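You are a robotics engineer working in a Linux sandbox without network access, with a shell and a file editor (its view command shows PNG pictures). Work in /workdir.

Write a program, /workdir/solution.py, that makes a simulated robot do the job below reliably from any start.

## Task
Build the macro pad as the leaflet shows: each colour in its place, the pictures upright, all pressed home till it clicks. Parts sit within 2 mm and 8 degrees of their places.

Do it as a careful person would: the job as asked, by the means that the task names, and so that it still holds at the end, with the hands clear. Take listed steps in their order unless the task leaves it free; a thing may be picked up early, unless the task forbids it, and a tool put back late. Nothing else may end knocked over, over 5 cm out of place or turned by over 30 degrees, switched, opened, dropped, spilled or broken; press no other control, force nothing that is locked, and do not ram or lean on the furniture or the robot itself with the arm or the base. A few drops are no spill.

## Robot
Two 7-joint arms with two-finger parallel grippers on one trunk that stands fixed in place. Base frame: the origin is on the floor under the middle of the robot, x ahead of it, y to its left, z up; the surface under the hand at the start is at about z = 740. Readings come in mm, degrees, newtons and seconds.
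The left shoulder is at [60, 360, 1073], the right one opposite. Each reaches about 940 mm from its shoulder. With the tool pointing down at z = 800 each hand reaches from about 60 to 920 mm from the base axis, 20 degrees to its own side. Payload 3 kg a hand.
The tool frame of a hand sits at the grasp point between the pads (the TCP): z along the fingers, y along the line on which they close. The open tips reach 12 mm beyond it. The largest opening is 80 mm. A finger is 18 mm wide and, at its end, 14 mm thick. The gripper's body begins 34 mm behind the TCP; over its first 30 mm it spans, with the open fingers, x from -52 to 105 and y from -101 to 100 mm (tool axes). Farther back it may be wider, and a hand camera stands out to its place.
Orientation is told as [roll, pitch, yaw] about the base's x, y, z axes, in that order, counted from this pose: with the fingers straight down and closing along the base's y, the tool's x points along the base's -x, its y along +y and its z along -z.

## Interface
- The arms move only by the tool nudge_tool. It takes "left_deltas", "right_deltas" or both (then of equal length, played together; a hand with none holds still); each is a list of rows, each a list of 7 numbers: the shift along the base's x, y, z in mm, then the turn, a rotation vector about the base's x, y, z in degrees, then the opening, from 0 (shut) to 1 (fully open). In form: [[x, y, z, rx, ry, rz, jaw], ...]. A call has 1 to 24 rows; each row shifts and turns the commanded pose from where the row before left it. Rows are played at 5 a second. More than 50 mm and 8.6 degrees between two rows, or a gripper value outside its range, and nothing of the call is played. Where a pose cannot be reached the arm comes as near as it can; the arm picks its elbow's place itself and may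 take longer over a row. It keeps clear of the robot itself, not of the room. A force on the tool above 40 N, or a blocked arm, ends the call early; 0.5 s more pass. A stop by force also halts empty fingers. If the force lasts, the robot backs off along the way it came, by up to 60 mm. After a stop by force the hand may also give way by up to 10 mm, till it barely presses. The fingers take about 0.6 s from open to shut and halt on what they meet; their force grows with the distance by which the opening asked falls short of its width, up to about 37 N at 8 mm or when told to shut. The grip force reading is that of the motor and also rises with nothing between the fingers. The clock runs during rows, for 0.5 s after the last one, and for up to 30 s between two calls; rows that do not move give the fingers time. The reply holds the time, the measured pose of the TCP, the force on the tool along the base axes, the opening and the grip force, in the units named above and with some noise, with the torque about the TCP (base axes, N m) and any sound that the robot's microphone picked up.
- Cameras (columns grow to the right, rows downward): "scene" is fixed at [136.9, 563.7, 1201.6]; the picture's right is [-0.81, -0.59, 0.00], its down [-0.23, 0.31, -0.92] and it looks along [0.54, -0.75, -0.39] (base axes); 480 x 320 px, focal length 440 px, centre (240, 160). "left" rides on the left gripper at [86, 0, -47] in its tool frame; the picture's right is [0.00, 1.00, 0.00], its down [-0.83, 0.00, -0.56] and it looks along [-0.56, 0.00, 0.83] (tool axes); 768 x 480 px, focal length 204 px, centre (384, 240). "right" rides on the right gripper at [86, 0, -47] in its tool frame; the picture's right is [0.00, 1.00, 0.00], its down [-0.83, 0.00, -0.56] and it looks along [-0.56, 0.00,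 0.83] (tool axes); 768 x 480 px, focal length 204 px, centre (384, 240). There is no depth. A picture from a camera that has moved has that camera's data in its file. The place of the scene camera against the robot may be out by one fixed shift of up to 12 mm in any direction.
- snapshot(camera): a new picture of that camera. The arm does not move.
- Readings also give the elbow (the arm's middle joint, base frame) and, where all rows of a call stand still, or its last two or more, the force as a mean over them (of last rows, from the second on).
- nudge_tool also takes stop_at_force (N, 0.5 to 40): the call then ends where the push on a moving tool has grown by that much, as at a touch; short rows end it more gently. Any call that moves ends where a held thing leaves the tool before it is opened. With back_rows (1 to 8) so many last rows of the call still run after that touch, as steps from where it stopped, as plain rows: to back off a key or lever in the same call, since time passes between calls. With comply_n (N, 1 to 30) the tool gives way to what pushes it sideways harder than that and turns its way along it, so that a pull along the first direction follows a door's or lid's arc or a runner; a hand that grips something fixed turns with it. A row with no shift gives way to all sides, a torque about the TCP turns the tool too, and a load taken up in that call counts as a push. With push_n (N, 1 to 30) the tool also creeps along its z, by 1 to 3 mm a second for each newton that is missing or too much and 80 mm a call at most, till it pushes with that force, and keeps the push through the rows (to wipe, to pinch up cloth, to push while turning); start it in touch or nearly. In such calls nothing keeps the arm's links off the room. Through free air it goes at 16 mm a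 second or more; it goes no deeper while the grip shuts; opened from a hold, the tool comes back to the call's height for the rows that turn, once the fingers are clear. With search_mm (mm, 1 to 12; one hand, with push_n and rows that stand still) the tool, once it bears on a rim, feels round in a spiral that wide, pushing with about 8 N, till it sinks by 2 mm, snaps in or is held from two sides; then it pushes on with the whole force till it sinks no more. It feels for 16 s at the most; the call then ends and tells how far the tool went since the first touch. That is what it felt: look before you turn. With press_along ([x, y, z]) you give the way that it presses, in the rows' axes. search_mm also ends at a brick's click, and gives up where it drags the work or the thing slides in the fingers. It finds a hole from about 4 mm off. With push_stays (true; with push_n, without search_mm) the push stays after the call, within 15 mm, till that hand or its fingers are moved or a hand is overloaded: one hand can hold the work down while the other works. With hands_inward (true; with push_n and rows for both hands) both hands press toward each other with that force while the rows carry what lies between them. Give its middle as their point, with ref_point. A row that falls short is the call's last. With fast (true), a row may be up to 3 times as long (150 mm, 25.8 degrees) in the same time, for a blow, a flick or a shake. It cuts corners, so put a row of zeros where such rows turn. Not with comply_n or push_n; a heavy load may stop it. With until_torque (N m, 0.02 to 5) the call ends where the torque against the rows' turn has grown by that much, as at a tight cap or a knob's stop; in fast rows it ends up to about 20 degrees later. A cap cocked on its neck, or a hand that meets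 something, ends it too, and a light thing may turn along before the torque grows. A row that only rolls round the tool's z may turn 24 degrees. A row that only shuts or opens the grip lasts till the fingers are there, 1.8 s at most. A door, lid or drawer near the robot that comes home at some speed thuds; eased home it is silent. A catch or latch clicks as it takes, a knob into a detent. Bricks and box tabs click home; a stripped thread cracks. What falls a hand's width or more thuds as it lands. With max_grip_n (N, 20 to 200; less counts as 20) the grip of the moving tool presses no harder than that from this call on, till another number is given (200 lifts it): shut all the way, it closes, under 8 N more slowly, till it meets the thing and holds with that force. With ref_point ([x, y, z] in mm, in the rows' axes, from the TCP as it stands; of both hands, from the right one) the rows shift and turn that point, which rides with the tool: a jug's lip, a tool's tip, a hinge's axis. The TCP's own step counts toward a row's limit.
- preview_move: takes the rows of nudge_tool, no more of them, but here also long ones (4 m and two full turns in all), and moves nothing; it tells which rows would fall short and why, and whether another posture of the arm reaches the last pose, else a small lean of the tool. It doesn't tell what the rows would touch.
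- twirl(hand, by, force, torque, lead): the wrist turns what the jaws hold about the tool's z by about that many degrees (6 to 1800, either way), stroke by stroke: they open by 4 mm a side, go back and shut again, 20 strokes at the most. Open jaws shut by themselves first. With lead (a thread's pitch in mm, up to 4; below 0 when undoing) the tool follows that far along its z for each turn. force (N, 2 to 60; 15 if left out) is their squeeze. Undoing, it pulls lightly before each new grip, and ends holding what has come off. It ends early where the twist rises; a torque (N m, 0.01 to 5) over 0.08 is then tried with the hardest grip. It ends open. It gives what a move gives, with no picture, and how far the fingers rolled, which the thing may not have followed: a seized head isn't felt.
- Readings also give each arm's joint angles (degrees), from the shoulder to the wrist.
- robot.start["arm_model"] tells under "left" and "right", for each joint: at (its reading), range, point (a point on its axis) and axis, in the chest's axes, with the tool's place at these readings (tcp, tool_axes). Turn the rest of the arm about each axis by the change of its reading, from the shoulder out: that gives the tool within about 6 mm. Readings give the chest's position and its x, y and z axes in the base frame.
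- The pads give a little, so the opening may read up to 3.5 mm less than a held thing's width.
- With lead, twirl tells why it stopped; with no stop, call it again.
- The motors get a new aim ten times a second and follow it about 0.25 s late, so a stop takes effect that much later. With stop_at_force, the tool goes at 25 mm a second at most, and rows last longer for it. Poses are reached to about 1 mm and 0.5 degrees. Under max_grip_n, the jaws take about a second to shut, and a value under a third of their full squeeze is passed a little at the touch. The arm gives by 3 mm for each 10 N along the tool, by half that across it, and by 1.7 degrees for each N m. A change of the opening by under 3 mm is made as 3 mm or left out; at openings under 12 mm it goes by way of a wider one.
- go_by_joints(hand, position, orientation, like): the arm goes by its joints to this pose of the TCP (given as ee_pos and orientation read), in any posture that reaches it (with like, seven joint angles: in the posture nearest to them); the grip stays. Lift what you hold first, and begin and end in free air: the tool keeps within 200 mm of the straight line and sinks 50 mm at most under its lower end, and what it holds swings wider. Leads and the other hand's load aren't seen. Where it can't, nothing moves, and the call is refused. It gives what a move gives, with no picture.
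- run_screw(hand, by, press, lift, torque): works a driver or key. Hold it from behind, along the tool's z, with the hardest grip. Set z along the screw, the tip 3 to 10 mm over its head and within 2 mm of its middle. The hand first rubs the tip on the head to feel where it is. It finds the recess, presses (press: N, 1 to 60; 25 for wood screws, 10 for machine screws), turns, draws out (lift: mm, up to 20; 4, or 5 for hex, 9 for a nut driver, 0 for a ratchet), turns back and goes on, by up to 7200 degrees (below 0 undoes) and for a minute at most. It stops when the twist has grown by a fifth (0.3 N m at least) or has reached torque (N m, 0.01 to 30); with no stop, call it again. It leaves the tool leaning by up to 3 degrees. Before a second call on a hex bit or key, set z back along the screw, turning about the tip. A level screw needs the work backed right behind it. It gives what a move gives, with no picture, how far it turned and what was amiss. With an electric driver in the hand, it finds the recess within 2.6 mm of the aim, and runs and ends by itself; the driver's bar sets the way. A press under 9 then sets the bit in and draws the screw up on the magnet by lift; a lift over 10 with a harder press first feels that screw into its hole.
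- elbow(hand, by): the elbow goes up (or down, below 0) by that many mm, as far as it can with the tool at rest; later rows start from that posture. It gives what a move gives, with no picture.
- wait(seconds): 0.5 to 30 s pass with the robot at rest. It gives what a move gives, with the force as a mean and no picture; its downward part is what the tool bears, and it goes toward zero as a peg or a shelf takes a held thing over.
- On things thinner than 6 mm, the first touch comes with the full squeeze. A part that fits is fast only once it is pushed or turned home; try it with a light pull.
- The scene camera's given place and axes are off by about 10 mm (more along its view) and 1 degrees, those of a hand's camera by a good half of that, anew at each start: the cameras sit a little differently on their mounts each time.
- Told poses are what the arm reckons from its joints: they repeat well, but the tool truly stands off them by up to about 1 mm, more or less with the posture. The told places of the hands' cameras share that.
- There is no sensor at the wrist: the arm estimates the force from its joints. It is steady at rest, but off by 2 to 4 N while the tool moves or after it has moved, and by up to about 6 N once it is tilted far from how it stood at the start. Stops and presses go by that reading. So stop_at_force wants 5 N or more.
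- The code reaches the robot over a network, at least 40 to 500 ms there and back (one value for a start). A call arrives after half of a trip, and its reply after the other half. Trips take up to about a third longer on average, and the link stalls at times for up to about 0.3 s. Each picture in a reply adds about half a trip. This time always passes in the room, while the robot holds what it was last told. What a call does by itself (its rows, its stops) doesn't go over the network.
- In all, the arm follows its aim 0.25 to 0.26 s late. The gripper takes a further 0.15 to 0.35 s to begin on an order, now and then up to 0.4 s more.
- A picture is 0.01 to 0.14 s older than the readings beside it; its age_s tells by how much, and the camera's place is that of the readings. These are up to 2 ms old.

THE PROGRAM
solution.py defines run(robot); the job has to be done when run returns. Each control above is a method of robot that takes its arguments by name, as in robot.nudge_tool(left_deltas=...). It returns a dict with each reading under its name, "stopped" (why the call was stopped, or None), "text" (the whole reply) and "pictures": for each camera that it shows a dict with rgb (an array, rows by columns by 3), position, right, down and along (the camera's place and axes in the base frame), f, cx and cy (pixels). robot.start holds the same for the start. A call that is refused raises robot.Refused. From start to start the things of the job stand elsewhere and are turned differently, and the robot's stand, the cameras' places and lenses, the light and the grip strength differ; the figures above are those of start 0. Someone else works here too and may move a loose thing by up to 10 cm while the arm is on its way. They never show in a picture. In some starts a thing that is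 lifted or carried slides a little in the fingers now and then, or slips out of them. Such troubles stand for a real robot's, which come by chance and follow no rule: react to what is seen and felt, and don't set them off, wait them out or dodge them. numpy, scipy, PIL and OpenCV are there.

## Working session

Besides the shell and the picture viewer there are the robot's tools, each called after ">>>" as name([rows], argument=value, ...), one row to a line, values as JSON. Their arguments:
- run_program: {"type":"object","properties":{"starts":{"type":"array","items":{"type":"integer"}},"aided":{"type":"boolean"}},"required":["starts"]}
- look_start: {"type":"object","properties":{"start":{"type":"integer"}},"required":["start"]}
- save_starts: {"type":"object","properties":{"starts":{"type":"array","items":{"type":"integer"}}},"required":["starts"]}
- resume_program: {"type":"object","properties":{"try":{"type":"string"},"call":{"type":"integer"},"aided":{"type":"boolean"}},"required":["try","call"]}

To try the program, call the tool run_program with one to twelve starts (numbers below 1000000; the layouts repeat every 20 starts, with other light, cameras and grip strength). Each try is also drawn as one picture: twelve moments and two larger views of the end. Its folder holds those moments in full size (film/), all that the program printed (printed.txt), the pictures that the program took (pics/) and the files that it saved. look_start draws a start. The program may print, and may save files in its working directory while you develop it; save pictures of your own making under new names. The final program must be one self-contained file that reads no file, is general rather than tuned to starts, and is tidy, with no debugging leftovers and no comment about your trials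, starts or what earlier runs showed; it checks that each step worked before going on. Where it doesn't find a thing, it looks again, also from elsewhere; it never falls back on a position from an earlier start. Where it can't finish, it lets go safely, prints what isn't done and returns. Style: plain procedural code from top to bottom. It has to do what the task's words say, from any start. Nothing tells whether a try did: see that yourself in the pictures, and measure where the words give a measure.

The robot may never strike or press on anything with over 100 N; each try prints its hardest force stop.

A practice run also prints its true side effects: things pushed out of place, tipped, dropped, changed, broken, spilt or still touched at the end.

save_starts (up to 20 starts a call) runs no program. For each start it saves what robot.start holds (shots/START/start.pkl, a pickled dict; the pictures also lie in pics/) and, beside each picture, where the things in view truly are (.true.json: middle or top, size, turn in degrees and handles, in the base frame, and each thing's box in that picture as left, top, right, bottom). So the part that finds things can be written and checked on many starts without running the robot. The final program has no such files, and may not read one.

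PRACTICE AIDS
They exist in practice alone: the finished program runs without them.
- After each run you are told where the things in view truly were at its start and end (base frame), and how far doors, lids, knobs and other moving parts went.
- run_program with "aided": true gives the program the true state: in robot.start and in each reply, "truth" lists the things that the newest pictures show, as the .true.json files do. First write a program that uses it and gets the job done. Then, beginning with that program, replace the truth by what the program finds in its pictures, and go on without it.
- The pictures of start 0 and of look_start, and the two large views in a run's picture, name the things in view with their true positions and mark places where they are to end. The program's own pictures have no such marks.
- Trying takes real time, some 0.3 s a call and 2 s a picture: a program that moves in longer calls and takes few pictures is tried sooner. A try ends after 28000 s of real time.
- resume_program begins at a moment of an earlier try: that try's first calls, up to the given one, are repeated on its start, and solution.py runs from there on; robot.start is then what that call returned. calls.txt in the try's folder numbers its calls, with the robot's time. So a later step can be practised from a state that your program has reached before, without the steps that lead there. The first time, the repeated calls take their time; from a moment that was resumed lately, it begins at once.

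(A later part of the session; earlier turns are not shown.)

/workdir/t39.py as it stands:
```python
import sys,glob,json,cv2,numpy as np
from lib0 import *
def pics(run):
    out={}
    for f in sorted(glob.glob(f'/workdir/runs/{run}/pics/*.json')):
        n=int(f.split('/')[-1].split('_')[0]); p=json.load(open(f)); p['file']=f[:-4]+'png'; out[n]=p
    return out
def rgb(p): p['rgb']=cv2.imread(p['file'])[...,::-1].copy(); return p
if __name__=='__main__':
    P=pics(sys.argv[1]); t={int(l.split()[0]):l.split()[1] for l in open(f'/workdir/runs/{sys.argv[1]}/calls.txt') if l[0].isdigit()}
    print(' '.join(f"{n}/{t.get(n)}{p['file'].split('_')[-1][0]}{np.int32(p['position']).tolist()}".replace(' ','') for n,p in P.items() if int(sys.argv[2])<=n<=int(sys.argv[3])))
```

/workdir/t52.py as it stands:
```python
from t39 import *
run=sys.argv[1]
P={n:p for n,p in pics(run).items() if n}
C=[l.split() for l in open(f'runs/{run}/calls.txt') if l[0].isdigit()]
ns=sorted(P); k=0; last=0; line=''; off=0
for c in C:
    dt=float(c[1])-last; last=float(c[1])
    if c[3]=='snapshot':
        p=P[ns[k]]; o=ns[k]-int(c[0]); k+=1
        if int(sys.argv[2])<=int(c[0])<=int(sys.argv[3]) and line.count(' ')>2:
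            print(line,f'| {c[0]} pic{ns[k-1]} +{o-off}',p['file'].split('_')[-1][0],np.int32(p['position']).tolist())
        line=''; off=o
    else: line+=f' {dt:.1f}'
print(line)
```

View /workdir/pics/sw073.png

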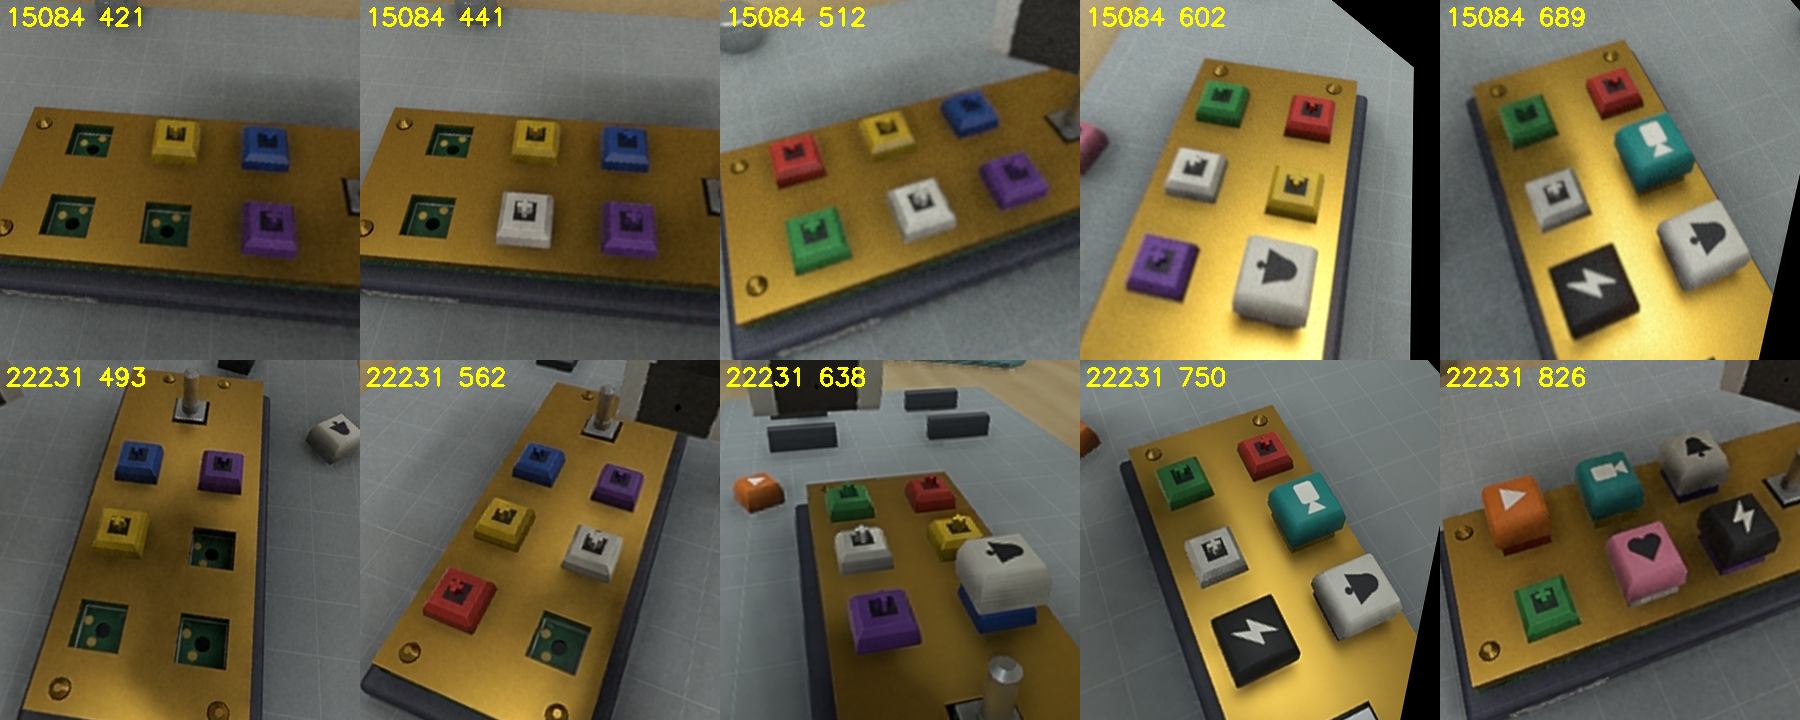

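>>> run_program(starts=[4063,23252,24273,25294,26315,27336,28357,29378,30399,31409,32430,33447])

```text
start 4063: the program ran to its end; ended at 1654 s after 928 calls; force stops 0; side effects: none; picture: runs/074_start4063/film.png
truly, at the start (base frame, mm): circuit board middle [653.0, 215.0, 775.0], turned -90.0 degrees; switch plate middle [751.0, 215.0, 761.0], turned -90.0 degrees; volume knob middle [826.0, -98.0, 748.0], turned -111.0 degrees; red switch middle [723.0, -235.0, 756.0], turned -63.0 degrees; orange play keycap middle [576.0, 45.0, 745.0], turned -29.0 degrees; yellow switch middle [774.0, -61.0, 757.0], turned 113.0 degrees; teal camera keycap middle [619.0, 26.0, 753.0], turned -128.0 degrees; blue switch middle [646.0, 119.0, 757.0], turned -9.0 degrees; white bell keycap middle [598.0, -213.0, 753.0], turned 23.0 degrees; green switch middle [679.0, -180.0, 757.0], turned 158.0 degrees; red microphone keycap middle [809.0, -237.0, 753.0], turned 18.0 degrees; white switch middle [579.0, -64.0, 749.0], turned -17.0 degrees; pink heart keycap middle [626.0, -88.0, 753.0], turned 104.0 degrees; purple switch middle [742.0, 122.0, 757.0], turned 40.0 degrees; black flash keycap middle [607.0, -159.0, 753.0], turned 88.0 degrees; macro pad base middle [680.0, 20.0, 760.0], turned -90.0 degrees
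truly, at the end (base frame, mm): circuit board middle [679.0, 20.0, 777.0], turned -90.0 degrees; switch plate middle [679.0, 20.0, 768.0], turned -90.0 degrees; volume knob middle [679.0, -26.0, 785.0], turned 177.0 degrees; red switch middle [694.0, 66.0, 772.0], turned -90.0 degrees; orange play keycap middle [694.0, 66.0, 782.0], turned -90.0 degrees; yellow switch middle [694.0, 36.0, 772.0], turned 90.0 degrees; teal camera keycap middle [694.0, 36.0, 782.0], turned -90.0 degrees; blue switch middle [694.0, 6.0, 772.0], turned 0.0 degrees; white bell keycap middle [694.0, 6.0, 782.0], turned -89.0 degrees; green switch middle [664.0, 66.0, 772.0], turned 180.0 degrees; red microphone keycap middle [664.0, 66.0, 782.0], turned -89.0 degrees; white switch middle [664.0, 36.0, 772.0], turned -180.0 degrees; pink heart keycap middle [664.0, 36.0, 782.0], turned -90.0 degrees; purple switch middle [664.0, 6.0, 772.0], turned 1.0 degrees; black flash keycap middle [664.0, 6.0, 782.0], turned -90.0 degrees; teal t-shirt middle [730.0, 770.0, 742.0], its own corners (two of the hem, then the upper outer ends) [[363.0, 1019.0, 742.0], [363.0, 521.0, 742.0], [913.0, 408.0, 741.0], [912.0, 1132.0, 741.0]], the middle of its top edge [1043.0, 770.0, 742.0], 100% lying open
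The orange play keycap slipped out of the fingers and has to be found again.
The macro pad is built, with every part pressed home.

start 23252: the program ran to its end; ended at 1984 s after 1012 calls; force stops 0; side effects: none; picture: runs/074_start23252/film.png
truly, at the start (base frame, mm): circuit board middle [653.0, 265.0, 775.0], turned -90.0 degrees; switch plate middle [751.0, 265.0, 761.0], turned -90.0 degrees; volume knob middle [776.0, -20.0, 756.0], turned -148.0 degrees; red switch middle [574.0, -108.0, 748.0], turned -104.0 degrees; orange play keycap middle [587.0, -67.0, 750.0], turned -170.0 degrees; yellow switch middle [838.0, 21.0, 748.0], turned -4.0 degrees; teal camera keycap middle [639.0, -155.0, 753.0], turned 92.0 degrees; blue switch middle [661.0, -63.0, 757.0], turned -89.0 degrees; white bell keycap middle [617.0, 53.0, 753.0], turned -138.0 degrees; green switch middle [849.0, -185.0, 749.0], turned 158.0 degrees; red microphone keycap middle [598.0, 132.0, 753.0], turned 6.0 degrees; white switch middle [694.0, -29.0, 757.0], turned -91.0 degrees; pink heart keycap middle [598.0, -28.0, 753.0], turned 92.0 degrees; purple switch middle [830.0, -81.0, 749.0], turned -173.0 degrees; black flash keycap middle [581.0, -185.0, 745.0], turned 122.0 degrees; macro pad base middle [680.0, 70.0, 760.0], turned -90.0 degrees
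truly, at the end (base frame, mm): circuit board middle [680.0, 70.0, 777.0], turned -90.0 degrees; switch plate middle [680.0, 70.0, 768.0], turned -90.0 degrees; volume knob middle [680.0, 24.0, 785.0], turned -65.0 degrees; orange play keycap middle [694.0, 116.0, 782.0], turned -89.0 degrees; teal camera keycap middle [695.0, 86.0, 782.0], turned -90.0 degrees; white bell keycap middle [695.0, 56.0, 782.0], turned -89.0 degrees; green switch middle [664.0, 116.0, 772.0], turned 90.0 degrees; red microphone keycap middle [664.0, 116.0, 782.0], turned -90.0 degrees; white switch middle [665.0, 86.0, 772.0], turned 0.0 degrees; pink heart keycap middle [665.0, 86.0, 782.0], turned -90.0 degrees; purple switch middle [665.0, 56.0, 772.0], turned -180.0 degrees; black flash keycap middle [665.0, 56.0, 782.0], turned -90.0 degrees; teal t-shirt middle [730.0, 820.0, 742.0], its own corners (two of the hem, then the upper outer ends) [[363.0, 1069.0, 742.0], [363.0, 571.0, 742.0], [913.0, 458.0, 741.0], [912.0, 1182.0, 741.0]], the middle of its top edge [1043.0, 820.0, 742.0], 100% lying open; blue lead middle [870.0, -711.0, 743.0]
The switch plate slipped out of the fingers and has to be found again.
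The macro pad is built, with every part pressed home.

start 24273: the program ran to its end; ended at 1796 s after 941 calls; force stops 0; side effects: none; picture: runs/074_start24273/film.png
truly, at the start (base frame, mm): circuit board middle [653.0, 215.0, 775.0], turned -90.0 degrees; switch plate middle [751.0, 215.0, 761.0], turned -90.0 degrees; volume knob middle [832.0, -86.0, 748.0], turned -138.0 degrees; red switch middle [604.0, 2.0, 757.0], turned -120.0 degrees; orange play keycap middle [608.0, -58.0, 753.0], turned -173.0 degrees; yellow switch middle [739.0, -50.0, 757.0], turned -166.0 degrees; teal camera keycap middle [590.0, 54.0, 751.0], turned -155.0 degrees; blue switch middle [810.0, -237.0, 757.0], turned -55.0 degrees; white bell keycap middle [603.0, -193.0, 753.0], turned -38.0 degrees; green switch middle [683.0, -211.0, 757.0], turned 123.0 degrees; red microphone keycap middle [646.0, -220.0, 753.0], turned -97.0 degrees; white switch middle [697.0, -167.0, 757.0], turned 14.0 degrees; pink heart keycap middle [721.0, -237.0, 753.0], turned -25.0 degrees; purple switch middle [845.0, -140.0, 749.0], turned 37.0 degrees; black flash keycap middle [657.0, -129.0, 753.0], turned 158.0 degrees; macro pad base middle [680.0, 20.0, 760.0], turned -90.0 degrees
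truly, at the end (base frame, mm): circuit board middle [679.0, 19.0, 777.0], turned -90.0 degrees; switch plate middle [679.0, 20.0, 768.0], turned -90.0 degrees; volume knob middle [679.0, -27.0, 785.0], turned 111.0 degrees; red switch middle [694.0, 66.0, 772.0], turned 90.0 degrees; orange play keycap middle [694.0, 66.0, 782.0], turned -90.0 degrees; yellow switch middle [694.0, 36.0, 772.0], turned -91.0 degrees; teal camera keycap middle [694.0, 36.0, 782.0], turned -90.0 degrees; blue switch middle [694.0, 6.0, 772.0], turned 90.0 degrees; white bell keycap middle [694.0, 6.0, 782.0], turned -89.0 degrees; red microphone keycap middle [664.0, 66.0, 782.0], turned -91.0 degrees; white switch middle [664.0, 36.0, 772.0], turned 0.0 degrees; pink heart keycap middle [664.0, 36.0, 782.0], turned -90.0 degrees; purple switch middle [664.0, 6.0, 772.0], turned -180.0 degrees; black flash keycap middle [664.0, 6.0, 782.0], turned -90.0 degrees; teal t-shirt middle [730.0, 770.0, 742.0], its own corners (two of the hem, then the upper outer ends) [[362.0, 1019.0, 742.0], [363.0, 521.0, 742.0], [912.0, 408.0, 741.0], [911.0, 1133.0, 741.0]], the middle of its top edge [1043.0, 771.0, 742.0], 100% lying open; blue lead middle [870.0, -761.0, 743.0]
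The macro pad is built, with every part pressed home.

start 25294: the program ran to its end; ended at 1886 s after 1044 calls; force stops 0; side effects: none; picture: runs/074_start25294/film.png
truly, at the start (base frame, mm): circuit board middle [553.0, 215.0, 775.0], turned -90.0 degrees; switch plate middle [651.0, 215.0, 761.0], turned -90.0 degrees; volume knob middle [713.0, 153.0, 756.0], turned 122.0 degrees; red switch middle [534.0, -107.0, 757.0], turned 13.0 degrees; orange play keycap middle [544.0, -147.0, 753.0], turned 0.0 degrees; yellow switch middle [649.0, 55.0, 757.0], turned 98.0 degrees; teal camera keycap middle [506.0, -12.0, 753.0], turned -131.0 degrees; blue switch middle [697.0, -241.0, 757.0], turned -48.0 degrees; white bell keycap middle [504.0, -49.0, 753.0], turned 156.0 degrees; green switch middle [673.0, -206.0, 760.0], turned -90.0 degrees; red microphone keycap middle [477.0, -193.0, 745.0], turned 84.0 degrees; white switch middle [519.0, -232.0, 757.0], turned 121.0 degrees; pink heart keycap middle [499.0, -148.0, 753.0], turned 83.0 degrees; purple switch middle [729.0, -184.0, 749.0], turned -95.0 degrees; black flash keycap middle [481.0, 48.0, 745.0], turned -56.0 degrees; macro pad base middle [580.0, 20.0, 760.0], turned -90.0 degrees
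truly, at the end (base frame, mm): circuit board middle [580.0, 20.0, 777.0], turned -90.0 degrees; switch plate middle [580.0, 20.0, 768.0], turned -90.0 degrees; volume knob middle [580.0, -26.0, 785.0], turned 122.0 degrees; orange play keycap middle [594.0, 66.0, 782.0], turned -90.0 degrees; yellow switch middle [595.0, 36.0, 772.0], turned 90.0 degrees; teal camera keycap middle [595.0, 36.0, 782.0], turned -89.0 degrees; white bell keycap middle [595.0, 6.0, 782.0], turned -90.0 degrees; red microphone keycap middle [564.0, 66.0, 782.0], turned -90.0 degrees; white switch middle [565.0, 36.0, 772.0], turned 90.0 degrees; pink heart keycap middle [565.0, 36.0, 782.0], turned -90.0 degrees; purple switch middle [565.0, 6.0, 772.0], turned -90.0 degrees; black flash keycap middle [565.0, 6.0, 782.0], turned -90.0 degrees; teal t-shirt middle [630.0, 770.0, 742.0], its own corners (two of the hem, then the upper outer ends) [[262.0, 1019.0, 742.0], [263.0, 521.0, 742.0], [812.0, 408.0, 741.0], [811.0, 1133.0, 741.0]], the middle of its top edge [943.0, 770.0, 742.0], 100% lying open; blue lead middle [770.0, -761.0, 743.0]; blue plug middle [874.0, -735.0, 747.0], turned -90.0 degrees; blue plug middle [874.0, -787.0, 747.0], turned -90.0 degrees
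The pink heart keycap slipped out of the fingers and has to be found again.
The macro pad is built, with every part pressed home.

start 26315: the program ran to its end; ended at 1675 s after 921 calls; force stops 0; side effects: none; picture: runs/074_start26315/film.png
truly, at the start (base frame, mm): circuit board middle [553.0, 215.0, 775.0], turned -90.0 degrees; switch plate middle [651.0, 215.0, 761.0], turned -90.0 degrees; volume knob middle [707.0, 7.0, 756.0], turned 21.0 degrees; red switch middle [486.0, -164.0, 748.0], turned -89.0 degrees; orange play keycap middle [749.0, -233.0, 745.0], turned -146.0 degrees; yellow switch middle [751.0, -48.0, 749.0], turned 90.0 degrees; teal camera keycap middle [483.0, 21.0, 745.0], turned -170.0 degrees; blue switch middle [524.0, 51.0, 757.0], turned 86.0 degrees; white bell keycap middle [539.0, -196.0, 753.0], turned -20.0 degrees; green switch middle [480.0, -223.0, 749.0], turned -101.0 degrees; red microphone keycap middle [575.0, -158.0, 753.0], turned -87.0 degrees; white switch middle [515.0, -111.0, 757.0], turned 93.0 degrees; pink heart keycap middle [651.0, -236.0, 753.0], turned 39.0 degrees; purple switch middle [649.0, 80.0, 757.0], turned 57.0 degrees; black flash keycap middle [502.0, -25.0, 753.0], turned -18.0 degrees; macro pad base middle [580.0, 20.0, 760.0], turned -90.0 degrees
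truly, at the end (base frame, mm): circuit board middle [579.0, 20.0, 777.0], turned -90.0 degrees; switch plate middle [580.0, 20.0, 768.0], turned -90.0 degrees; volume knob middle [579.0, -26.0, 785.0], turned 17.0 degrees; red switch middle [595.0, 66.0, 772.0], turned 0.0 degrees; orange play keycap middle [595.0, 66.0, 782.0], turned -90.0 degrees; yellow switch middle [595.0, 36.0, 772.0], turned 180.0 degrees; teal camera keycap middle [595.0, 36.0, 782.0], turned -90.0 degrees; blue switch middle [594.0, 6.0, 772.0], turned 90.0 degrees; white bell keycap middle [594.0, 6.0, 782.0], turned -90.0 degrees; green switch middle [565.0, 66.0, 772.0], turned -90.0 degrees; red microphone keycap middle [565.0, 66.0, 782.0], turned -91.0 degrees; white switch middle [565.0, 36.0, 772.0], turned 90.0 degrees; pink heart keycap middle [565.0, 36.0, 782.0], turned -90.0 degrees; purple switch middle [564.0, 6.0, 772.0], turned 0.0 degrees; black flash keycap middle [564.0, 6.0, 782.0], turned -92.0 degrees; teal t-shirt middle [630.0, 770.0, 742.0], its own corners (two of the hem, then the upper outer ends) [[263.0, 1019.0, 742.0], [263.0, 521.0, 742.0], [813.0, 408.0, 741.0], [812.0, 1132.0, 741.0]], the middle of its top edge [943.0, 770.0, 742.0], 100% lying open
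The purple switch slipped out of the fingers and has to be found again.
The green switch slipped out of the fingers and has to be found again.
The macro pad is built, with every part pressed home.

start 27336: the program ran to its end; ended at 1515 s after 819 calls; force stops 1, the hardest at 40 N; side effects: none; picture: runs/074_start27336/film.png
truly, at the start (base frame, mm): circuit board middle [603.0, 215.0, 775.0], turned -90.0 degrees; switch plate middle [701.0, 215.0, 761.0], turned -90.0 degrees; volume knob middle [784.0, 158.0, 751.0], turned 99.0 degrees; red switch middle [652.0, -240.0, 757.0], turned 81.0 degrees; orange play keycap middle [533.0, -44.0, 749.0], turned -150.0 degrees; yellow switch middle [781.0, 89.0, 749.0], turned -55.0 degrees; teal camera keycap middle [804.0, -241.0, 745.0], turned 121.0 degrees; blue switch middle [525.0, 46.0, 749.0], turned 128.0 degrees; white bell keycap middle [537.0, -225.0, 750.0], turned 103.0 degrees; green switch middle [601.0, -237.0, 757.0], turned -40.0 degrees; red microphone keycap middle [548.0, -102.0, 753.0], turned -159.0 degrees; white switch middle [644.0, -89.0, 757.0], turned 121.0 degrees; pink heart keycap middle [589.0, -117.0, 753.0], turned 12.0 degrees; purple switch middle [747.0, -64.0, 757.0], turned 85.0 degrees; black flash keycap middle [637.0, 124.0, 753.0], turned 55.0 degrees; macro pad base middle [630.0, 20.0, 760.0], turned -90.0 degrees
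truly, at the end (base frame, mm): circuit board middle [629.0, 20.0, 777.0], turned -90.0 degrees; switch plate middle [629.0, 20.0, 768.0], turned -90.0 degrees; volume knob middle [629.0, -26.0, 785.0], turned -172.0 degrees; red switch middle [644.0, 66.0, 772.0], turned 90.0 degrees; orange play keycap middle [644.0, 66.0, 782.0], turned -90.0 degrees; teal camera keycap middle [644.0, 36.0, 782.0], turned -90.0 degrees; white bell keycap middle [645.0, 6.0, 782.0], turned -90.0 degrees; green switch middle [614.0, 66.0, 772.0], turned 0.0 degrees; red microphone keycap middle [614.0, 66.0, 782.0], turned -89.0 degrees; pink heart keycap middle [614.0, 36.0, 782.0], turned -89.0 degrees; purple switch middle [615.0, 6.0, 772.0], turned 90.0 degrees; black flash keycap middle [615.0, 6.0, 782.0], turned -90.0 degrees; teal t-shirt middle [680.0, 770.0, 742.0], its own corners (two of the hem, then the upper outer ends) [[312.0, 1019.0, 742.0], [313.0, 521.0, 742.0], [862.0, 408.0, 741.0], [861.0, 1133.0, 741.0]], the middle of its top edge [993.0, 770.0, 742.0], 100% lying open; blue lead middle [820.0, -761.0, 743.0]; blue plug middle [924.0, -735.0, 747.0], turned -90.0 degrees
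The macro pad is built, with every part pressed home.

start 28357: the program ran to its end; ended at 2002 s after 1173 calls; force stops 1, the hardest at 40 N; side effects: none; picture: runs/074_start28357/film.png
truly, at the start (base frame, mm): circuit board middle [603.0, 265.0, 775.0], turned -90.0 degrees; switch plate middle [701.0, 265.0, 761.0], turned -90.0 degrees; volume knob middle [793.0, 231.0, 748.0], turned -176.0 degrees; red switch middle [547.0, -44.0, 757.0], turned -31.0 degrees; orange play keycap middle [597.0, -193.0, 753.0], turned -29.0 degrees; yellow switch middle [689.0, 7.0, 757.0], turned 109.0 degrees; teal camera keycap middle [780.0, -195.0, 745.0], turned 127.0 degrees; blue switch middle [530.0, -133.0, 749.0], turned 156.0 degrees; white bell keycap middle [677.0, -183.0, 753.0], turned 30.0 degrees; green switch middle [525.0, -1.0, 748.0], turned -88.0 degrees; red microphone keycap middle [625.0, -108.0, 753.0], turned -87.0 degrees; white switch middle [569.0, 46.0, 757.0], turned -58.0 degrees; pink heart keycap middle [564.0, 117.0, 753.0], turned -68.0 degrees; purple switch middle [790.0, -3.0, 749.0], turned -83.0 degrees; black flash keycap middle [641.0, -148.0, 753.0], turned 86.0 degrees; macro pad base middle [630.0, 70.0, 760.0], turned -90.0 degrees
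truly, at the end (base frame, mm): circuit board middle [630.0, 70.0, 777.0], turned -90.0 degrees; switch plate middle [630.0, 71.0, 768.0], turned -90.0 degrees; volume knob middle [630.0, 24.0, 785.0], turned 112.0 degrees; orange play keycap middle [645.0, 117.0, 782.0], turned -89.0 degrees; yellow switch middle [645.0, 87.0, 772.0], turned -180.0 degrees; teal camera keycap middle [645.0, 87.0, 782.0], turned -90.0 degrees; blue switch middle [645.0, 57.0, 772.0], turned 0.0 degrees; white bell keycap middle [645.0, 57.0, 782.0], turned -90.0 degrees; red microphone keycap middle [615.0, 117.0, 782.0], turned -91.0 degrees; white switch middle [615.0, 87.0, 772.0], turned -90.0 degrees; pink heart keycap middle [615.0, 87.0, 782.0], turned -90.0 degrees; purple switch middle [615.0, 57.0, 772.0], turned -90.0 degrees; black flash keycap middle [615.0, 57.0, 782.0], turned -90.0 degrees; teal t-shirt middle [680.0, 820.0, 742.0], its own corners (two of the hem, then the upper outer ends) [[312.0, 1069.0, 742.0], [313.0, 571.0, 742.0], [862.0, 458.0, 741.0], [861.0, 1183.0, 741.0]], the middle of its top edge [993.0, 820.0, 742.0], 100% lying open; blue lead middle [820.0, -711.0, 743.0]; blue plug middle [924.0, -685.0, 747.0], turned -90.0 degrees
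The black flash keycap slipped out of the fingers and has to be found again.
The teal camera keycap slipped out of the fingers and has to be found again.
The macro pad is built, with every part pressed home.

start 29378: the program ran to its end; ended at 1456 s after 774 calls; force stops 0; side effects: none; picture: runs/074_start29378/film.png
truly, at the start (base frame, mm): circuit board middle [603.0, 215.0, 775.0], turned -90.0 degrees; switch plate middle [701.0, 215.0, 761.0], turned -90.0 degrees; volume knob middle [780.0, -167.0, 748.0], turned -18.0 degrees; red switch middle [530.0, -42.0, 749.0], turned -7.0 degrees; orange play keycap middle [694.0, -230.0, 753.0], turned -84.0 degrees; yellow switch middle [755.0, -110.0, 757.0], turned -94.0 degrees; teal camera keycap middle [644.0, 163.0, 753.0], turned 4.0 degrees; blue switch middle [551.0, 34.0, 757.0], turned 141.0 degrees; white bell keycap middle [589.0, -205.0, 753.0], turned 178.0 degrees; green switch middle [614.0, -152.0, 757.0], turned -19.0 degrees; red microphone keycap middle [536.0, -121.0, 750.0], turned 149.0 degrees; white switch middle [637.0, -118.0, 757.0], turned -84.0 degrees; pink heart keycap middle [533.0, 150.0, 745.0], turned -90.0 degrees; purple switch middle [729.0, 88.0, 757.0], turned 108.0 degrees; black flash keycap middle [532.0, -219.0, 749.0], turned -26.0 degrees; macro pad base middle [630.0, 20.0, 760.0], turned -90.0 degrees
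truly, at the end (base frame, mm): circuit board middle [630.0, 20.0, 777.0], turned -90.0 degrees; switch plate middle [630.0, 20.0, 768.0], turned -90.0 degrees; volume knob middle [630.0, -26.0, 785.0], turned 40.0 degrees; red switch middle [645.0, 66.0, 772.0], turned -90.0 degrees; orange play keycap middle [645.0, 66.0, 782.0], turned -90.0 degrees; yellow switch middle [645.0, 36.0, 772.0], turned -180.0 degrees; teal camera keycap middle [645.0, 36.0, 782.0], turned -90.0 degrees; blue switch middle [645.0, 6.0, 772.0], turned -180.0 degrees; white bell keycap middle [645.0, 6.0, 782.0], turned -89.0 degrees; green switch middle [615.0, 66.0, 772.0], turned -1.0 degrees; red microphone keycap middle [615.0, 66.0, 782.0], turned -90.0 degrees; white switch middle [615.0, 36.0, 772.0], turned -90.0 degrees; pink heart keycap middle [615.0, 36.0, 782.0], turned -89.0 degrees; purple switch middle [615.0, 6.0, 772.0], turned 90.0 degrees; black flash keycap middle [615.0, 6.0, 782.0], turned -90.0 degrees; teal t-shirt middle [680.0, 770.0, 742.0], its own corners (two of the hem, then the upper outer ends) [[312.0, 1019.0, 742.0], [313.0, 521.0, 742.0], [862.0, 408.0, 741.0], [861.0, 1133.0, 741.0]], the middle of its top edge [993.0, 770.0, 742.0], 100% lying open
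The macro pad is built, with every part pressed home.

start 30399: the program ran to its end; ended at 1669 s after 944 calls; force stops 0; side effects: none; picture: runs/074_start30399/film.png
truly, at the start (base frame, mm): circuit board middle [553.0, 215.0, 775.0], turned -90.0 degrees; switch plate middle [651.0, 215.0, 761.0], turned -90.0 degrees; volume knob middle [731.0, -98.0, 751.0], turned -95.0 degrees; red switch middle [538.0, -182.0, 757.0], turned 129.0 degrees; orange play keycap middle [500.0, 42.0, 753.0], turned 136.0 degrees; yellow switch middle [643.0, 67.0, 757.0], turned -64.0 degrees; teal camera keycap middle [563.0, -242.0, 753.0], turned 91.0 degrees; blue switch middle [627.0, -110.0, 760.0], turned -90.0 degrees; white bell keycap middle [476.0, -127.0, 745.0], turned -40.0 degrees; green switch middle [743.0, -237.0, 749.0], turned 28.0 degrees; red microphone keycap middle [481.0, -21.0, 745.0], turned -93.0 degrees; white switch middle [500.0, -57.0, 757.0], turned 68.0 degrees; pink heart keycap middle [527.0, -233.0, 753.0], turned 168.0 degrees; purple switch middle [725.0, 22.0, 749.0], turned 155.0 degrees; black flash keycap middle [488.0, 111.0, 751.0], turned 70.0 degrees; macro pad base middle [580.0, 20.0, 760.0], turned -90.0 degrees
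truly, at the end (base frame, mm): circuit board middle [579.0, 20.0, 777.0], turned -90.0 degrees; switch plate middle [579.0, 20.0, 768.0], turned -90.0 degrees; volume knob middle [580.0, -26.0, 785.0], turned 29.0 degrees; red switch middle [594.0, 66.0, 772.0], turned 89.0 degrees; orange play keycap middle [594.0, 66.0, 782.0], turned -90.0 degrees; yellow switch middle [594.0, 36.0, 772.0], turned 0.0 degrees; teal camera keycap middle [594.0, 36.0, 782.0], turned -90.0 degrees; blue switch middle [595.0, 6.0, 772.0], turned -90.0 degrees; white bell keycap middle [595.0, 6.0, 782.0], turned -90.0 degrees; green switch middle [564.0, 66.0, 772.0], turned 0.0 degrees; red microphone keycap middle [564.0, 66.0, 782.0], turned -90.0 degrees; white switch middle [564.0, 36.0, 772.0], turned 89.0 degrees; pink heart keycap middle [564.0, 36.0, 782.0], turned -90.0 degrees; purple switch middle [565.0, 6.0, 772.0], turned -180.0 degrees; black flash keycap middle [565.0, 6.0, 782.0], turned -90.0 degrees; teal t-shirt middle [630.0, 770.0, 742.0], its own corners (two of the hem, then the upper outer ends) [[262.0, 1019.0, 742.0], [263.0, 521.0, 742.0], [812.0, 408.0, 741.0], [811.0, 1133.0, 741.0]], the middle of its top edge [943.0, 770.0, 742.0], 100% lying open
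The macro pad is built, with every part pressed home.

start 31409: the program ran to its end; ended at 1732 s after 809 calls; force stops 0; side effects: none; picture: runs/074_start31409/film.png
truly, at the start (base frame, mm): circuit board middle [553.0, 165.0, 775.0], turned -90.0 degrees; switch plate middle [651.0, 165.0, 761.0], turned -90.0 degrees; volume knob middle [682.0, 52.0, 756.0], turned 118.0 degrees; red switch middle [621.0, -181.0, 763.0], turned -54.0 degrees; orange play keycap middle [585.0, -183.0, 753.0], turned 130.0 degrees; yellow switch middle [747.0, -135.0, 749.0], turned 107.0 degrees; teal camera keycap middle [490.0, -259.0, 751.0], turned 69.0 degrees; blue switch middle [502.0, -59.0, 757.0], turned 59.0 degrees; white bell keycap middle [502.0, -14.0, 753.0], turned -168.0 degrees; green switch middle [537.0, -266.0, 757.0], turned 94.0 degrees; red microphone keycap middle [491.0, 55.0, 752.0], turned 119.0 degrees; white switch middle [564.0, -219.0, 757.0], turned 112.0 degrees; pink heart keycap middle [482.0, -170.0, 749.0], turned -111.0 degrees; purple switch middle [748.0, -24.0, 749.0], turned -16.0 degrees; black flash keycap middle [488.0, -120.0, 750.0], turned -95.0 degrees; macro pad base middle [580.0, -30.0, 760.0], turned -90.0 degrees
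truly, at the end (base frame, mm): circuit board middle [579.0, -30.0, 777.0], turned -90.0 degrees; switch plate middle [580.0, -30.0, 768.0], turned -90.0 degrees; volume knob middle [579.0, -76.0, 785.0], turned 105.0 degrees; red switch middle [594.0, 16.0, 772.0], turned -90.0 degrees; orange play keycap middle [594.0, 16.0, 782.0], turned -90.0 degrees; teal camera keycap middle [594.0, -14.0, 782.0], turned -90.0 degrees; white bell keycap middle [595.0, -44.0, 782.0], turned -90.0 degrees; red microphone keycap middle [564.0, 16.0, 782.0], turned -90.0 degrees; white switch middle [564.0, -14.0, 772.0], turned -180.0 degrees; pink heart keycap middle [564.0, -14.0, 782.0], turned -90.0 degrees; purple switch middle [565.0, -44.0, 772.0], turned 0.0 degrees; black flash keycap middle [565.0, -44.0, 782.0], turned -90.0 degrees; teal t-shirt middle [630.0, 720.0, 742.0], its own corners (two of the hem, then the upper outer ends) [[262.0, 969.0, 742.0], [263.0, 471.0, 742.0], [812.0, 358.0, 741.0], [811.0, 1083.0, 741.0]], the middle of its top edge [943.0, 720.0, 742.0], 100% lying open; blue lead middle [770.0, -811.0, 743.0]; blue plug middle [874.0, -785.0, 747.0], turned -90.0 degrees
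The macro pad is built, with every part pressed home.

start 32430: the program ran to its end; ended at 1472 s after 850 calls; force stops 0; side effects: none; picture: runs/074_start32430/film.png
truly, at the start (base frame, mm): circuit board middle [603.0, 115.0, 775.0], turned -90.0 degrees; switch plate middle [701.0, 115.0, 761.0], turned -90.0 degrees; volume knob middle [751.0, -141.0, 756.0], turned 31.0 degrees; red switch middle [536.0, -196.0, 749.0], turned 87.0 degrees; orange play keycap middle [529.0, -156.0, 745.0], turned 3.0 degrees; yellow switch middle [756.0, -292.0, 757.0], turned -126.0 degrees; teal camera keycap middle [562.0, 9.0, 753.0], turned 176.0 degrees; blue switch middle [532.0, -339.0, 749.0], turned -57.0 degrees; white bell keycap middle [607.0, -210.0, 753.0], turned -96.0 degrees; green switch middle [637.0, -306.0, 757.0], turned -94.0 degrees; red microphone keycap middle [705.0, -338.0, 753.0], turned 113.0 degrees; white switch middle [507.0, -42.0, 748.0], turned -2.0 degrees; pink heart keycap middle [645.0, -245.0, 753.0], turned -178.0 degrees; purple switch middle [764.0, -3.0, 757.0], turned -47.0 degrees; black flash keycap middle [564.0, -158.0, 753.0], turned 32.0 degrees; macro pad base middle [630.0, -80.0, 760.0], turned -90.0 degrees
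truly, at the end (base frame, mm): circuit board middle [629.0, -80.0, 777.0], turned -90.0 degrees; switch plate middle [630.0, -80.0, 768.0], turned -90.0 degrees; volume knob middle [629.0, -126.0, 785.0], turned 77.0 degrees; red switch middle [645.0, -34.0, 772.0], turned 0.0 degrees; orange play keycap middle [645.0, -34.0, 782.0], turned -90.0 degrees; yellow switch middle [645.0, -64.0, 772.0], turned 180.0 degrees; teal camera keycap middle [645.0, -64.0, 782.0], turned -90.0 degrees; blue switch middle [645.0, -94.0, 772.0], turned -90.0 degrees; white bell keycap middle [645.0, -94.0, 782.0], turned -90.0 degrees; green switch middle [615.0, -34.0, 772.0], turned -90.0 degrees; red microphone keycap middle [615.0, -34.0, 782.0], turned -91.0 degrees; white switch middle [615.0, -64.0, 772.0], turned 0.0 degrees; pink heart keycap middle [615.0, -64.0, 782.0], turned -90.0 degrees; purple switch middle [615.0, -94.0, 772.0], turned 0.0 degrees; black flash keycap middle [615.0, -94.0, 782.0], turned -90.0 degrees; teal t-shirt middle [680.0, 670.0, 742.0], its own corners (two of the hem, then the upper outer ends) [[313.0, 919.0, 742.0], [313.0, 421.0, 742.0], [862.0, 308.0, 741.0], [861.0, 1033.0, 741.0]], the middle of its top edge [993.0, 670.0, 742.0], 100% lying open
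The macro pad is built, with every part pressed home.

start 33447: the program ran to its end; ended at 1509 s after 870 calls; force stops 0; side effects: none; picture: runs/074_start33447/film.png
truly, at the start (base frame, mm): circuit board middle [553.0, 115.0, 775.0], turned -90.0 degrees; switch plate middle [651.0, 115.0, 761.0], turned -90.0 degrees; volume knob middle [710.0, -234.0, 756.0], turned -99.0 degrees; red switch middle [485.0, -193.0, 749.0], turned -10.0 degrees; orange play keycap middle [529.0, -267.0, 753.0], turned 116.0 degrees; yellow switch middle [748.0, -187.0, 749.0], turned 24.0 degrees; teal camera keycap middle [475.0, -295.0, 745.0], turned 174.0 degrees; blue switch middle [706.0, -336.0, 757.0], turned 102.0 degrees; white bell keycap middle [470.0, -118.0, 745.0], turned -4.0 degrees; green switch middle [563.0, -337.0, 757.0], turned 9.0 degrees; red microphone keycap middle [598.0, 40.0, 753.0], turned 87.0 degrees; white switch middle [745.0, -329.0, 749.0], turned -166.0 degrees; pink heart keycap middle [496.0, 63.0, 753.0], turned 2.0 degrees; purple switch middle [675.0, -183.0, 756.0], turned 106.0 degrees; black flash keycap middle [484.0, -84.0, 745.0], turned -81.0 degrees; macro pad base middle [580.0, -80.0, 760.0], turned -90.0 degrees
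truly, at the end (base frame, mm): circuit board middle [580.0, -80.0, 777.0], turned -90.0 degrees; switch plate middle [580.0, -80.0, 768.0], turned -90.0 degrees; volume knob middle [580.0, -126.0, 785.0], turned -129.0 degrees; red switch middle [595.0, -34.0, 772.0], turned -90.0 degrees; orange play keycap middle [595.0, -34.0, 782.0], turned -89.0 degrees; yellow switch middle [595.0, -64.0, 772.0], turned 90.0 degrees; teal camera keycap middle [595.0, -64.0, 782.0], turned -89.0 degrees; white bell keycap middle [595.0, -94.0, 782.0], turned -90.0 degrees; green switch middle [565.0, -34.0, 772.0], turned 0.0 degrees; red microphone keycap middle [565.0, -34.0, 782.0], turned -91.0 degrees; white switch middle [565.0, -64.0, 772.0], turned 91.0 degrees; pink heart keycap middle [565.0, -64.0, 782.0], turned -89.0 degrees; purple switch middle [565.0, -94.0, 772.0], turned 90.0 degrees; black flash keycap middle [565.0, -94.0, 782.0], turned -89.0 degrees; teal t-shirt middle [630.0, 670.0, 742.0], its own corners (two of the hem, then the upper outer ends) [[263.0, 919.0, 742.0], [263.0, 421.0, 742.0], [813.0, 308.0, 741.0], [812.0, 1032.0, 741.0]], the middle of its top edge [943.0, 670.0, 742.0], 100% lying open; blue lead middle [770.0, -861.0, 743.0]
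The macro pad is built, with every part pressed home.
```

View /workdir/pics/sw074.png

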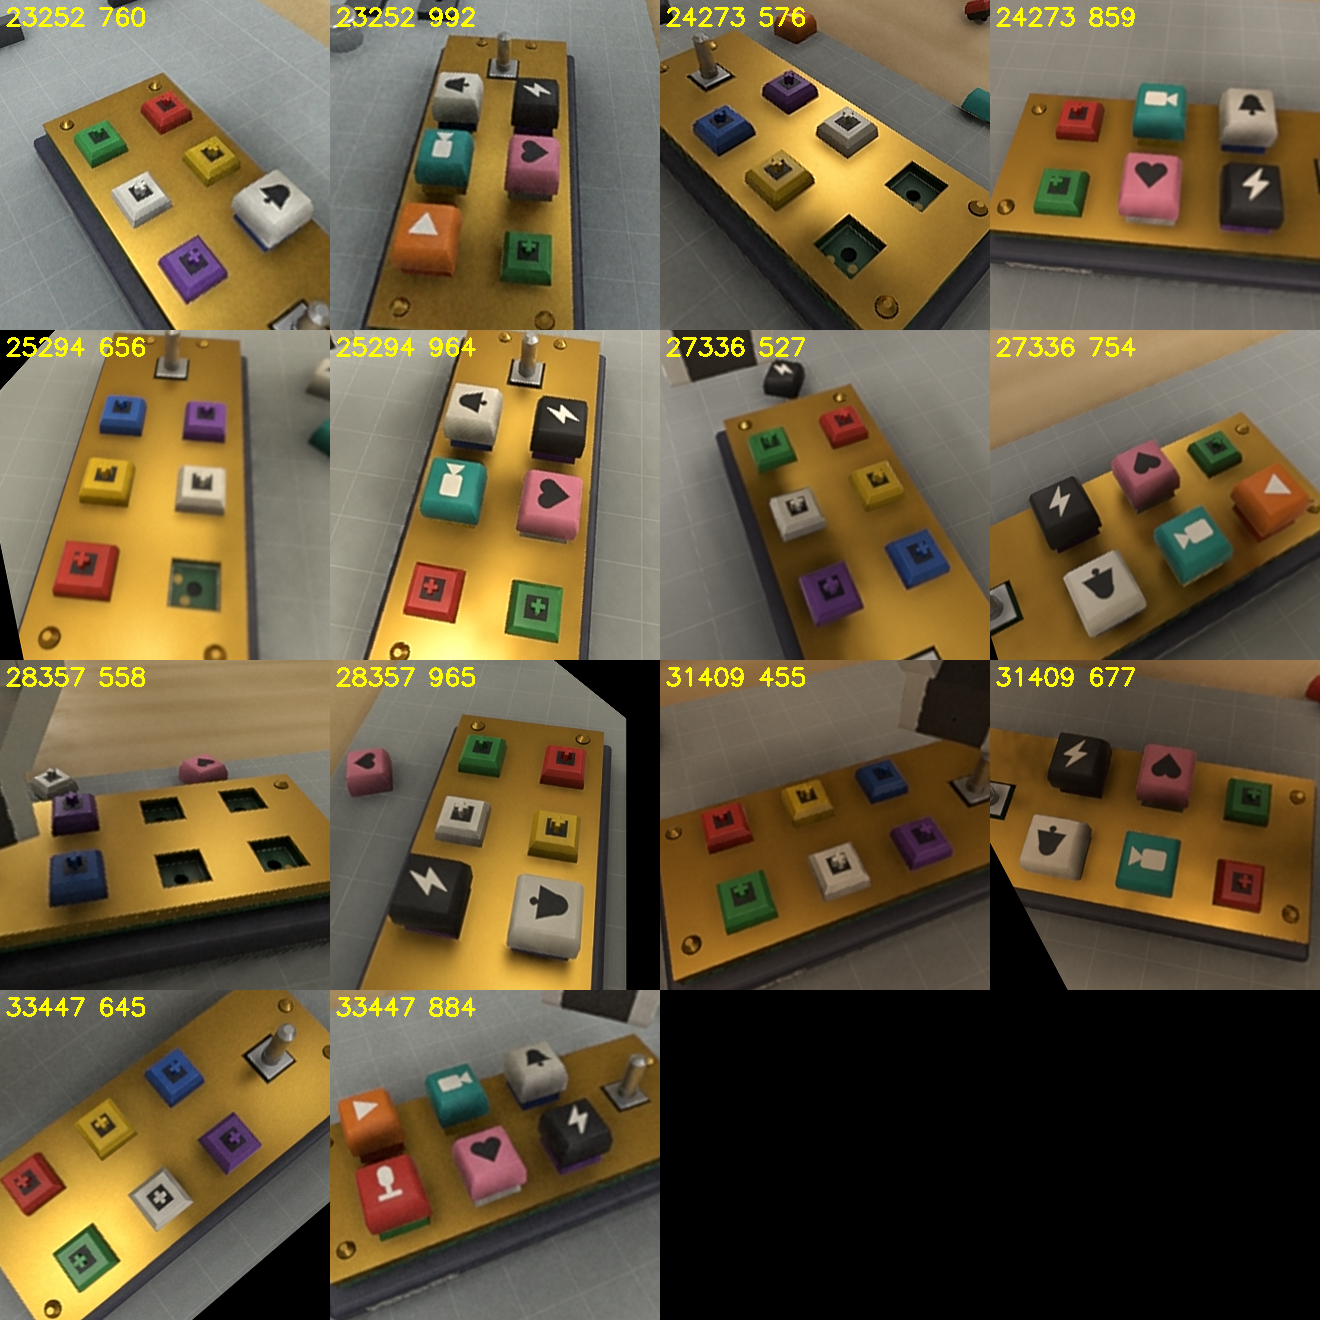

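```bash
cd /workdir; echo 27336; python3 t52.py 074_start27336 150 900 | cut -c1-170 | tail -75
```

```text
27336
 3.5 2.3 1.7 1.9 1.6 1.7 2.3 1.9 2.7 1.5 1.5 1.9 1.7 | 163 pic193 +2 l [667, 51, 872]
 4.4 1.7 2.1 1.9 1.7 1.5 1.5 1.5 1.7 1.5 1.7 2.1 | 178 pic209 +1 l [658, 247, 870]
 3.4 2.3 1.7 1.9 1.5 1.7 3.3 1.9 2.7 1.5 1.5 1.9 1.7 | 198 pic231 +2 l [668, 51, 877]
 4.4 1.7 2.1 1.9 1.7 1.5 1.5 1.5 1.4 1.6 2.1 1.4 1.7 4.7 | 215 pic249 +1 l [523, -1, 843]
 2.6 2.3 1.7 1.4 1.6 1.6 4.7 2.3 2.3 1.3 1.5 1.7 2.1 1.8 | 232 pic268 +2 l [487, 32, 844]
 2.8 2.3 1.7 1.8 1.5 1.7 2.3 1.9 2.8 1.5 1.6 1.9 1.7 1.7 | 253 pic290 +1 l [673, -31, 867]
 2.5 1.7 2.1 1.9 1.7 1.5 1.3 1.6 1.6 5.2 3.7 | 267 pic305 +1 r [667, -97, 820]
 2.9 2.3 1.7 1.9 1.5 1.7 2.9 1.9 2.7 1.5 1.5 1.9 1.7 1.7 | 288 pic327 +1 r [583, 45, 869]
 2.6 1.7 2.1 1.8 1.7 1.5 1.3 1.5 1.8 5.7 1.7 | 302 pic342 +1 r [807, 54, 867]
 2.6 2.3 1.7 1.7 1.5 1.7 5.5 2.3 2.5 1.2 1.5 1.7 1.9 2.7 | 319 pic360 +1 r [488, -32, 846]
 3.5 2.3 2.0 1.9 1.5 1.7 3.3 1.9 2.9 1.3 1.4 1.9 1.9 1.8 | 340 pic382 +0 r [685, 4, 868]
 2.6 1.7 2.0 2.0 1.7 1.4 1.4 1.5 1.7 3.9 | 353 pic396 +0 r [622, -44, 853]
 4.0 2.3 1.7 1.7 1.6 1.6 3.0 1.9 2.5 1.5 1.5 1.9 2.1 1.7 | 374 pic418 +1 r [621, 85, 869]
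 2.5 1.7 2.1 1.9 1.7 1.6 1.3 1.5 1.7 5.3 | 387 pic432 +1 r [607, -265, 853]
 5.0 2.4 1.7 1.8 1.5 1.7 3.7 1.9 2.7 1.5 1.5 1.9 1.9 1.7 | 408 pic454 +1 r [684, 4, 868]
 2.4 1.7 2.1 1.9 1.7 1.5 1.3 1.6 1.6 3.6 | 421 pic467 +0 r [643, -264, 853]
 5.3 2.3 1.7 1.6 1.6 1.6 3.8 1.9 2.6 1.7 1.5 1.9 2.1 1.7 | 442 pic489 +0 r [607, 15, 868]
 2.5 1.7 2.2 1.9 1.6 1.5 1.5 1.5 1.5 1.6 3.3 | 456 pic504 +1 r [567, -185, 846]
 4.0 2.3 1.7 1.5 1.5 1.7 5.6 2.1 2.5 2.3 1.5 1.5 1.7 2.1 1.7 | 474 pic523 +1 r [414, 34, 843]
 3.4 2.3 1.7 1.7 1.5 1.7 2.5 1.9 2.7 1.7 1.4 1.9 1.9 1.7 | 495 pic544 +0 r [684, -25, 879]
 2.6 1.7 2.1 1.9 1.7 1.5 1.5 1.5 1.8 1.5 1.6 2.9 | 510 pic560 +1 r [624, 38, 818]
 6.6 1.1 2.3 1.7 1.5 1.5 1.7 5.5 0.9 1.9 2.7 1.3 1.5 1.9 1.9 1.7 | 549 pic600 +1 r [584, 45, 879]
 2.6 1.7 2.1 1.9 1.7 1.5 1.5 1.5 1.7 1.5 1.7 2.9 | 564 pic616 +1 r [745, -178, 808]
 5.7 2.3 1.7 1.9 1.5 1.6 5.6 0.8 1.9 2.8 1.5 1.4 1.9 1.9 1.7 | 586 pic638 +0 r [605, 4, 879]
 2.6 1.7 2.1 1.9 1.7 1.5 1.5 1.5 1.7 1.5 1.7 2.8 | 601 pic654 +1 r [634, -139, 850]
 4.6 2.3 1.7 1.7 1.5 1.7 3.0 2.5 2.5 1.5 1.4 1.7 2.1 5.6 2.1 | 619 pic672 +0 r [475, -43, 841]
 4.7 2.3 1.7 1.9 1.5 1.7 2.3 1.9 2.7 1.5 1.4 2.0 2.3 1.7 | 641 pic695 +0 r [621, 86, 879]
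 2.6 1.7 2.3 1.9 1.7 1.5 1.5 1.5 1.7 1.5 1.7 6.0 2.3 | 657 pic712 +1 r [553, 3, 845]
 7.3 1.5 2.3 1.7 1.7 1.5 1.7 3.3 2.5 2.5 1.3 1.5 1.7 2.3 2.3 | 675 pic730 +0 r [521, -28, 843]
 4.6 2.3 1.7 1.9 1.5 1.7 3.2 1.8 2.8 1.5 1.5 1.9 1.9 1.7 | 696 pic752 +1 r [604, 3, 878]
 2.6 1.7 2.1 1.9 1.7 1.5 1.5 1.5 1.5 1.9 1.6 1.7 3.0 | 712 pic768 +0 r [572, -146, 850]
 5.2 2.3 1.7 1.7 1.5 1.7 3.9 1.9 2.7 1.5 1.5 1.9 2.3 1.8 | 733 pic790 +1 r [664, 72, 879]
 2.5 1.7 2.1 1.9 1.7 1.5 1.5 1.6 1.7 1.5 1.7 4.4 3.6 | 749 pic806 +0 l [719, 204, 845]
 3.6 2.2 1.7 1.7 1.6 1.7 4.3 2.5 2.5 1.3 1.5 1.7 2.3 1.8 | 766 pic824 +1 l [436, 27, 846]
 3.6 2.4 1.6 1.7 1.5 1.8 6.0 1.3 2.4 2.3 1.5 1.5 1.7 2.3 4.4 | 784 pic842 +0 l [428, 3, 843]
 4.5 2.3 1.7 1.7 1.5 1.7 3.0 1.9 2.7 1.4 1.6 1.9 2.1 1.7 | 805 pic864 +1 l [578, -18, 880]
 2.4 1.7 2.1 1.9 1.7 1.5 1.6 1.5 1.7 1.5 1.7 4.1
```

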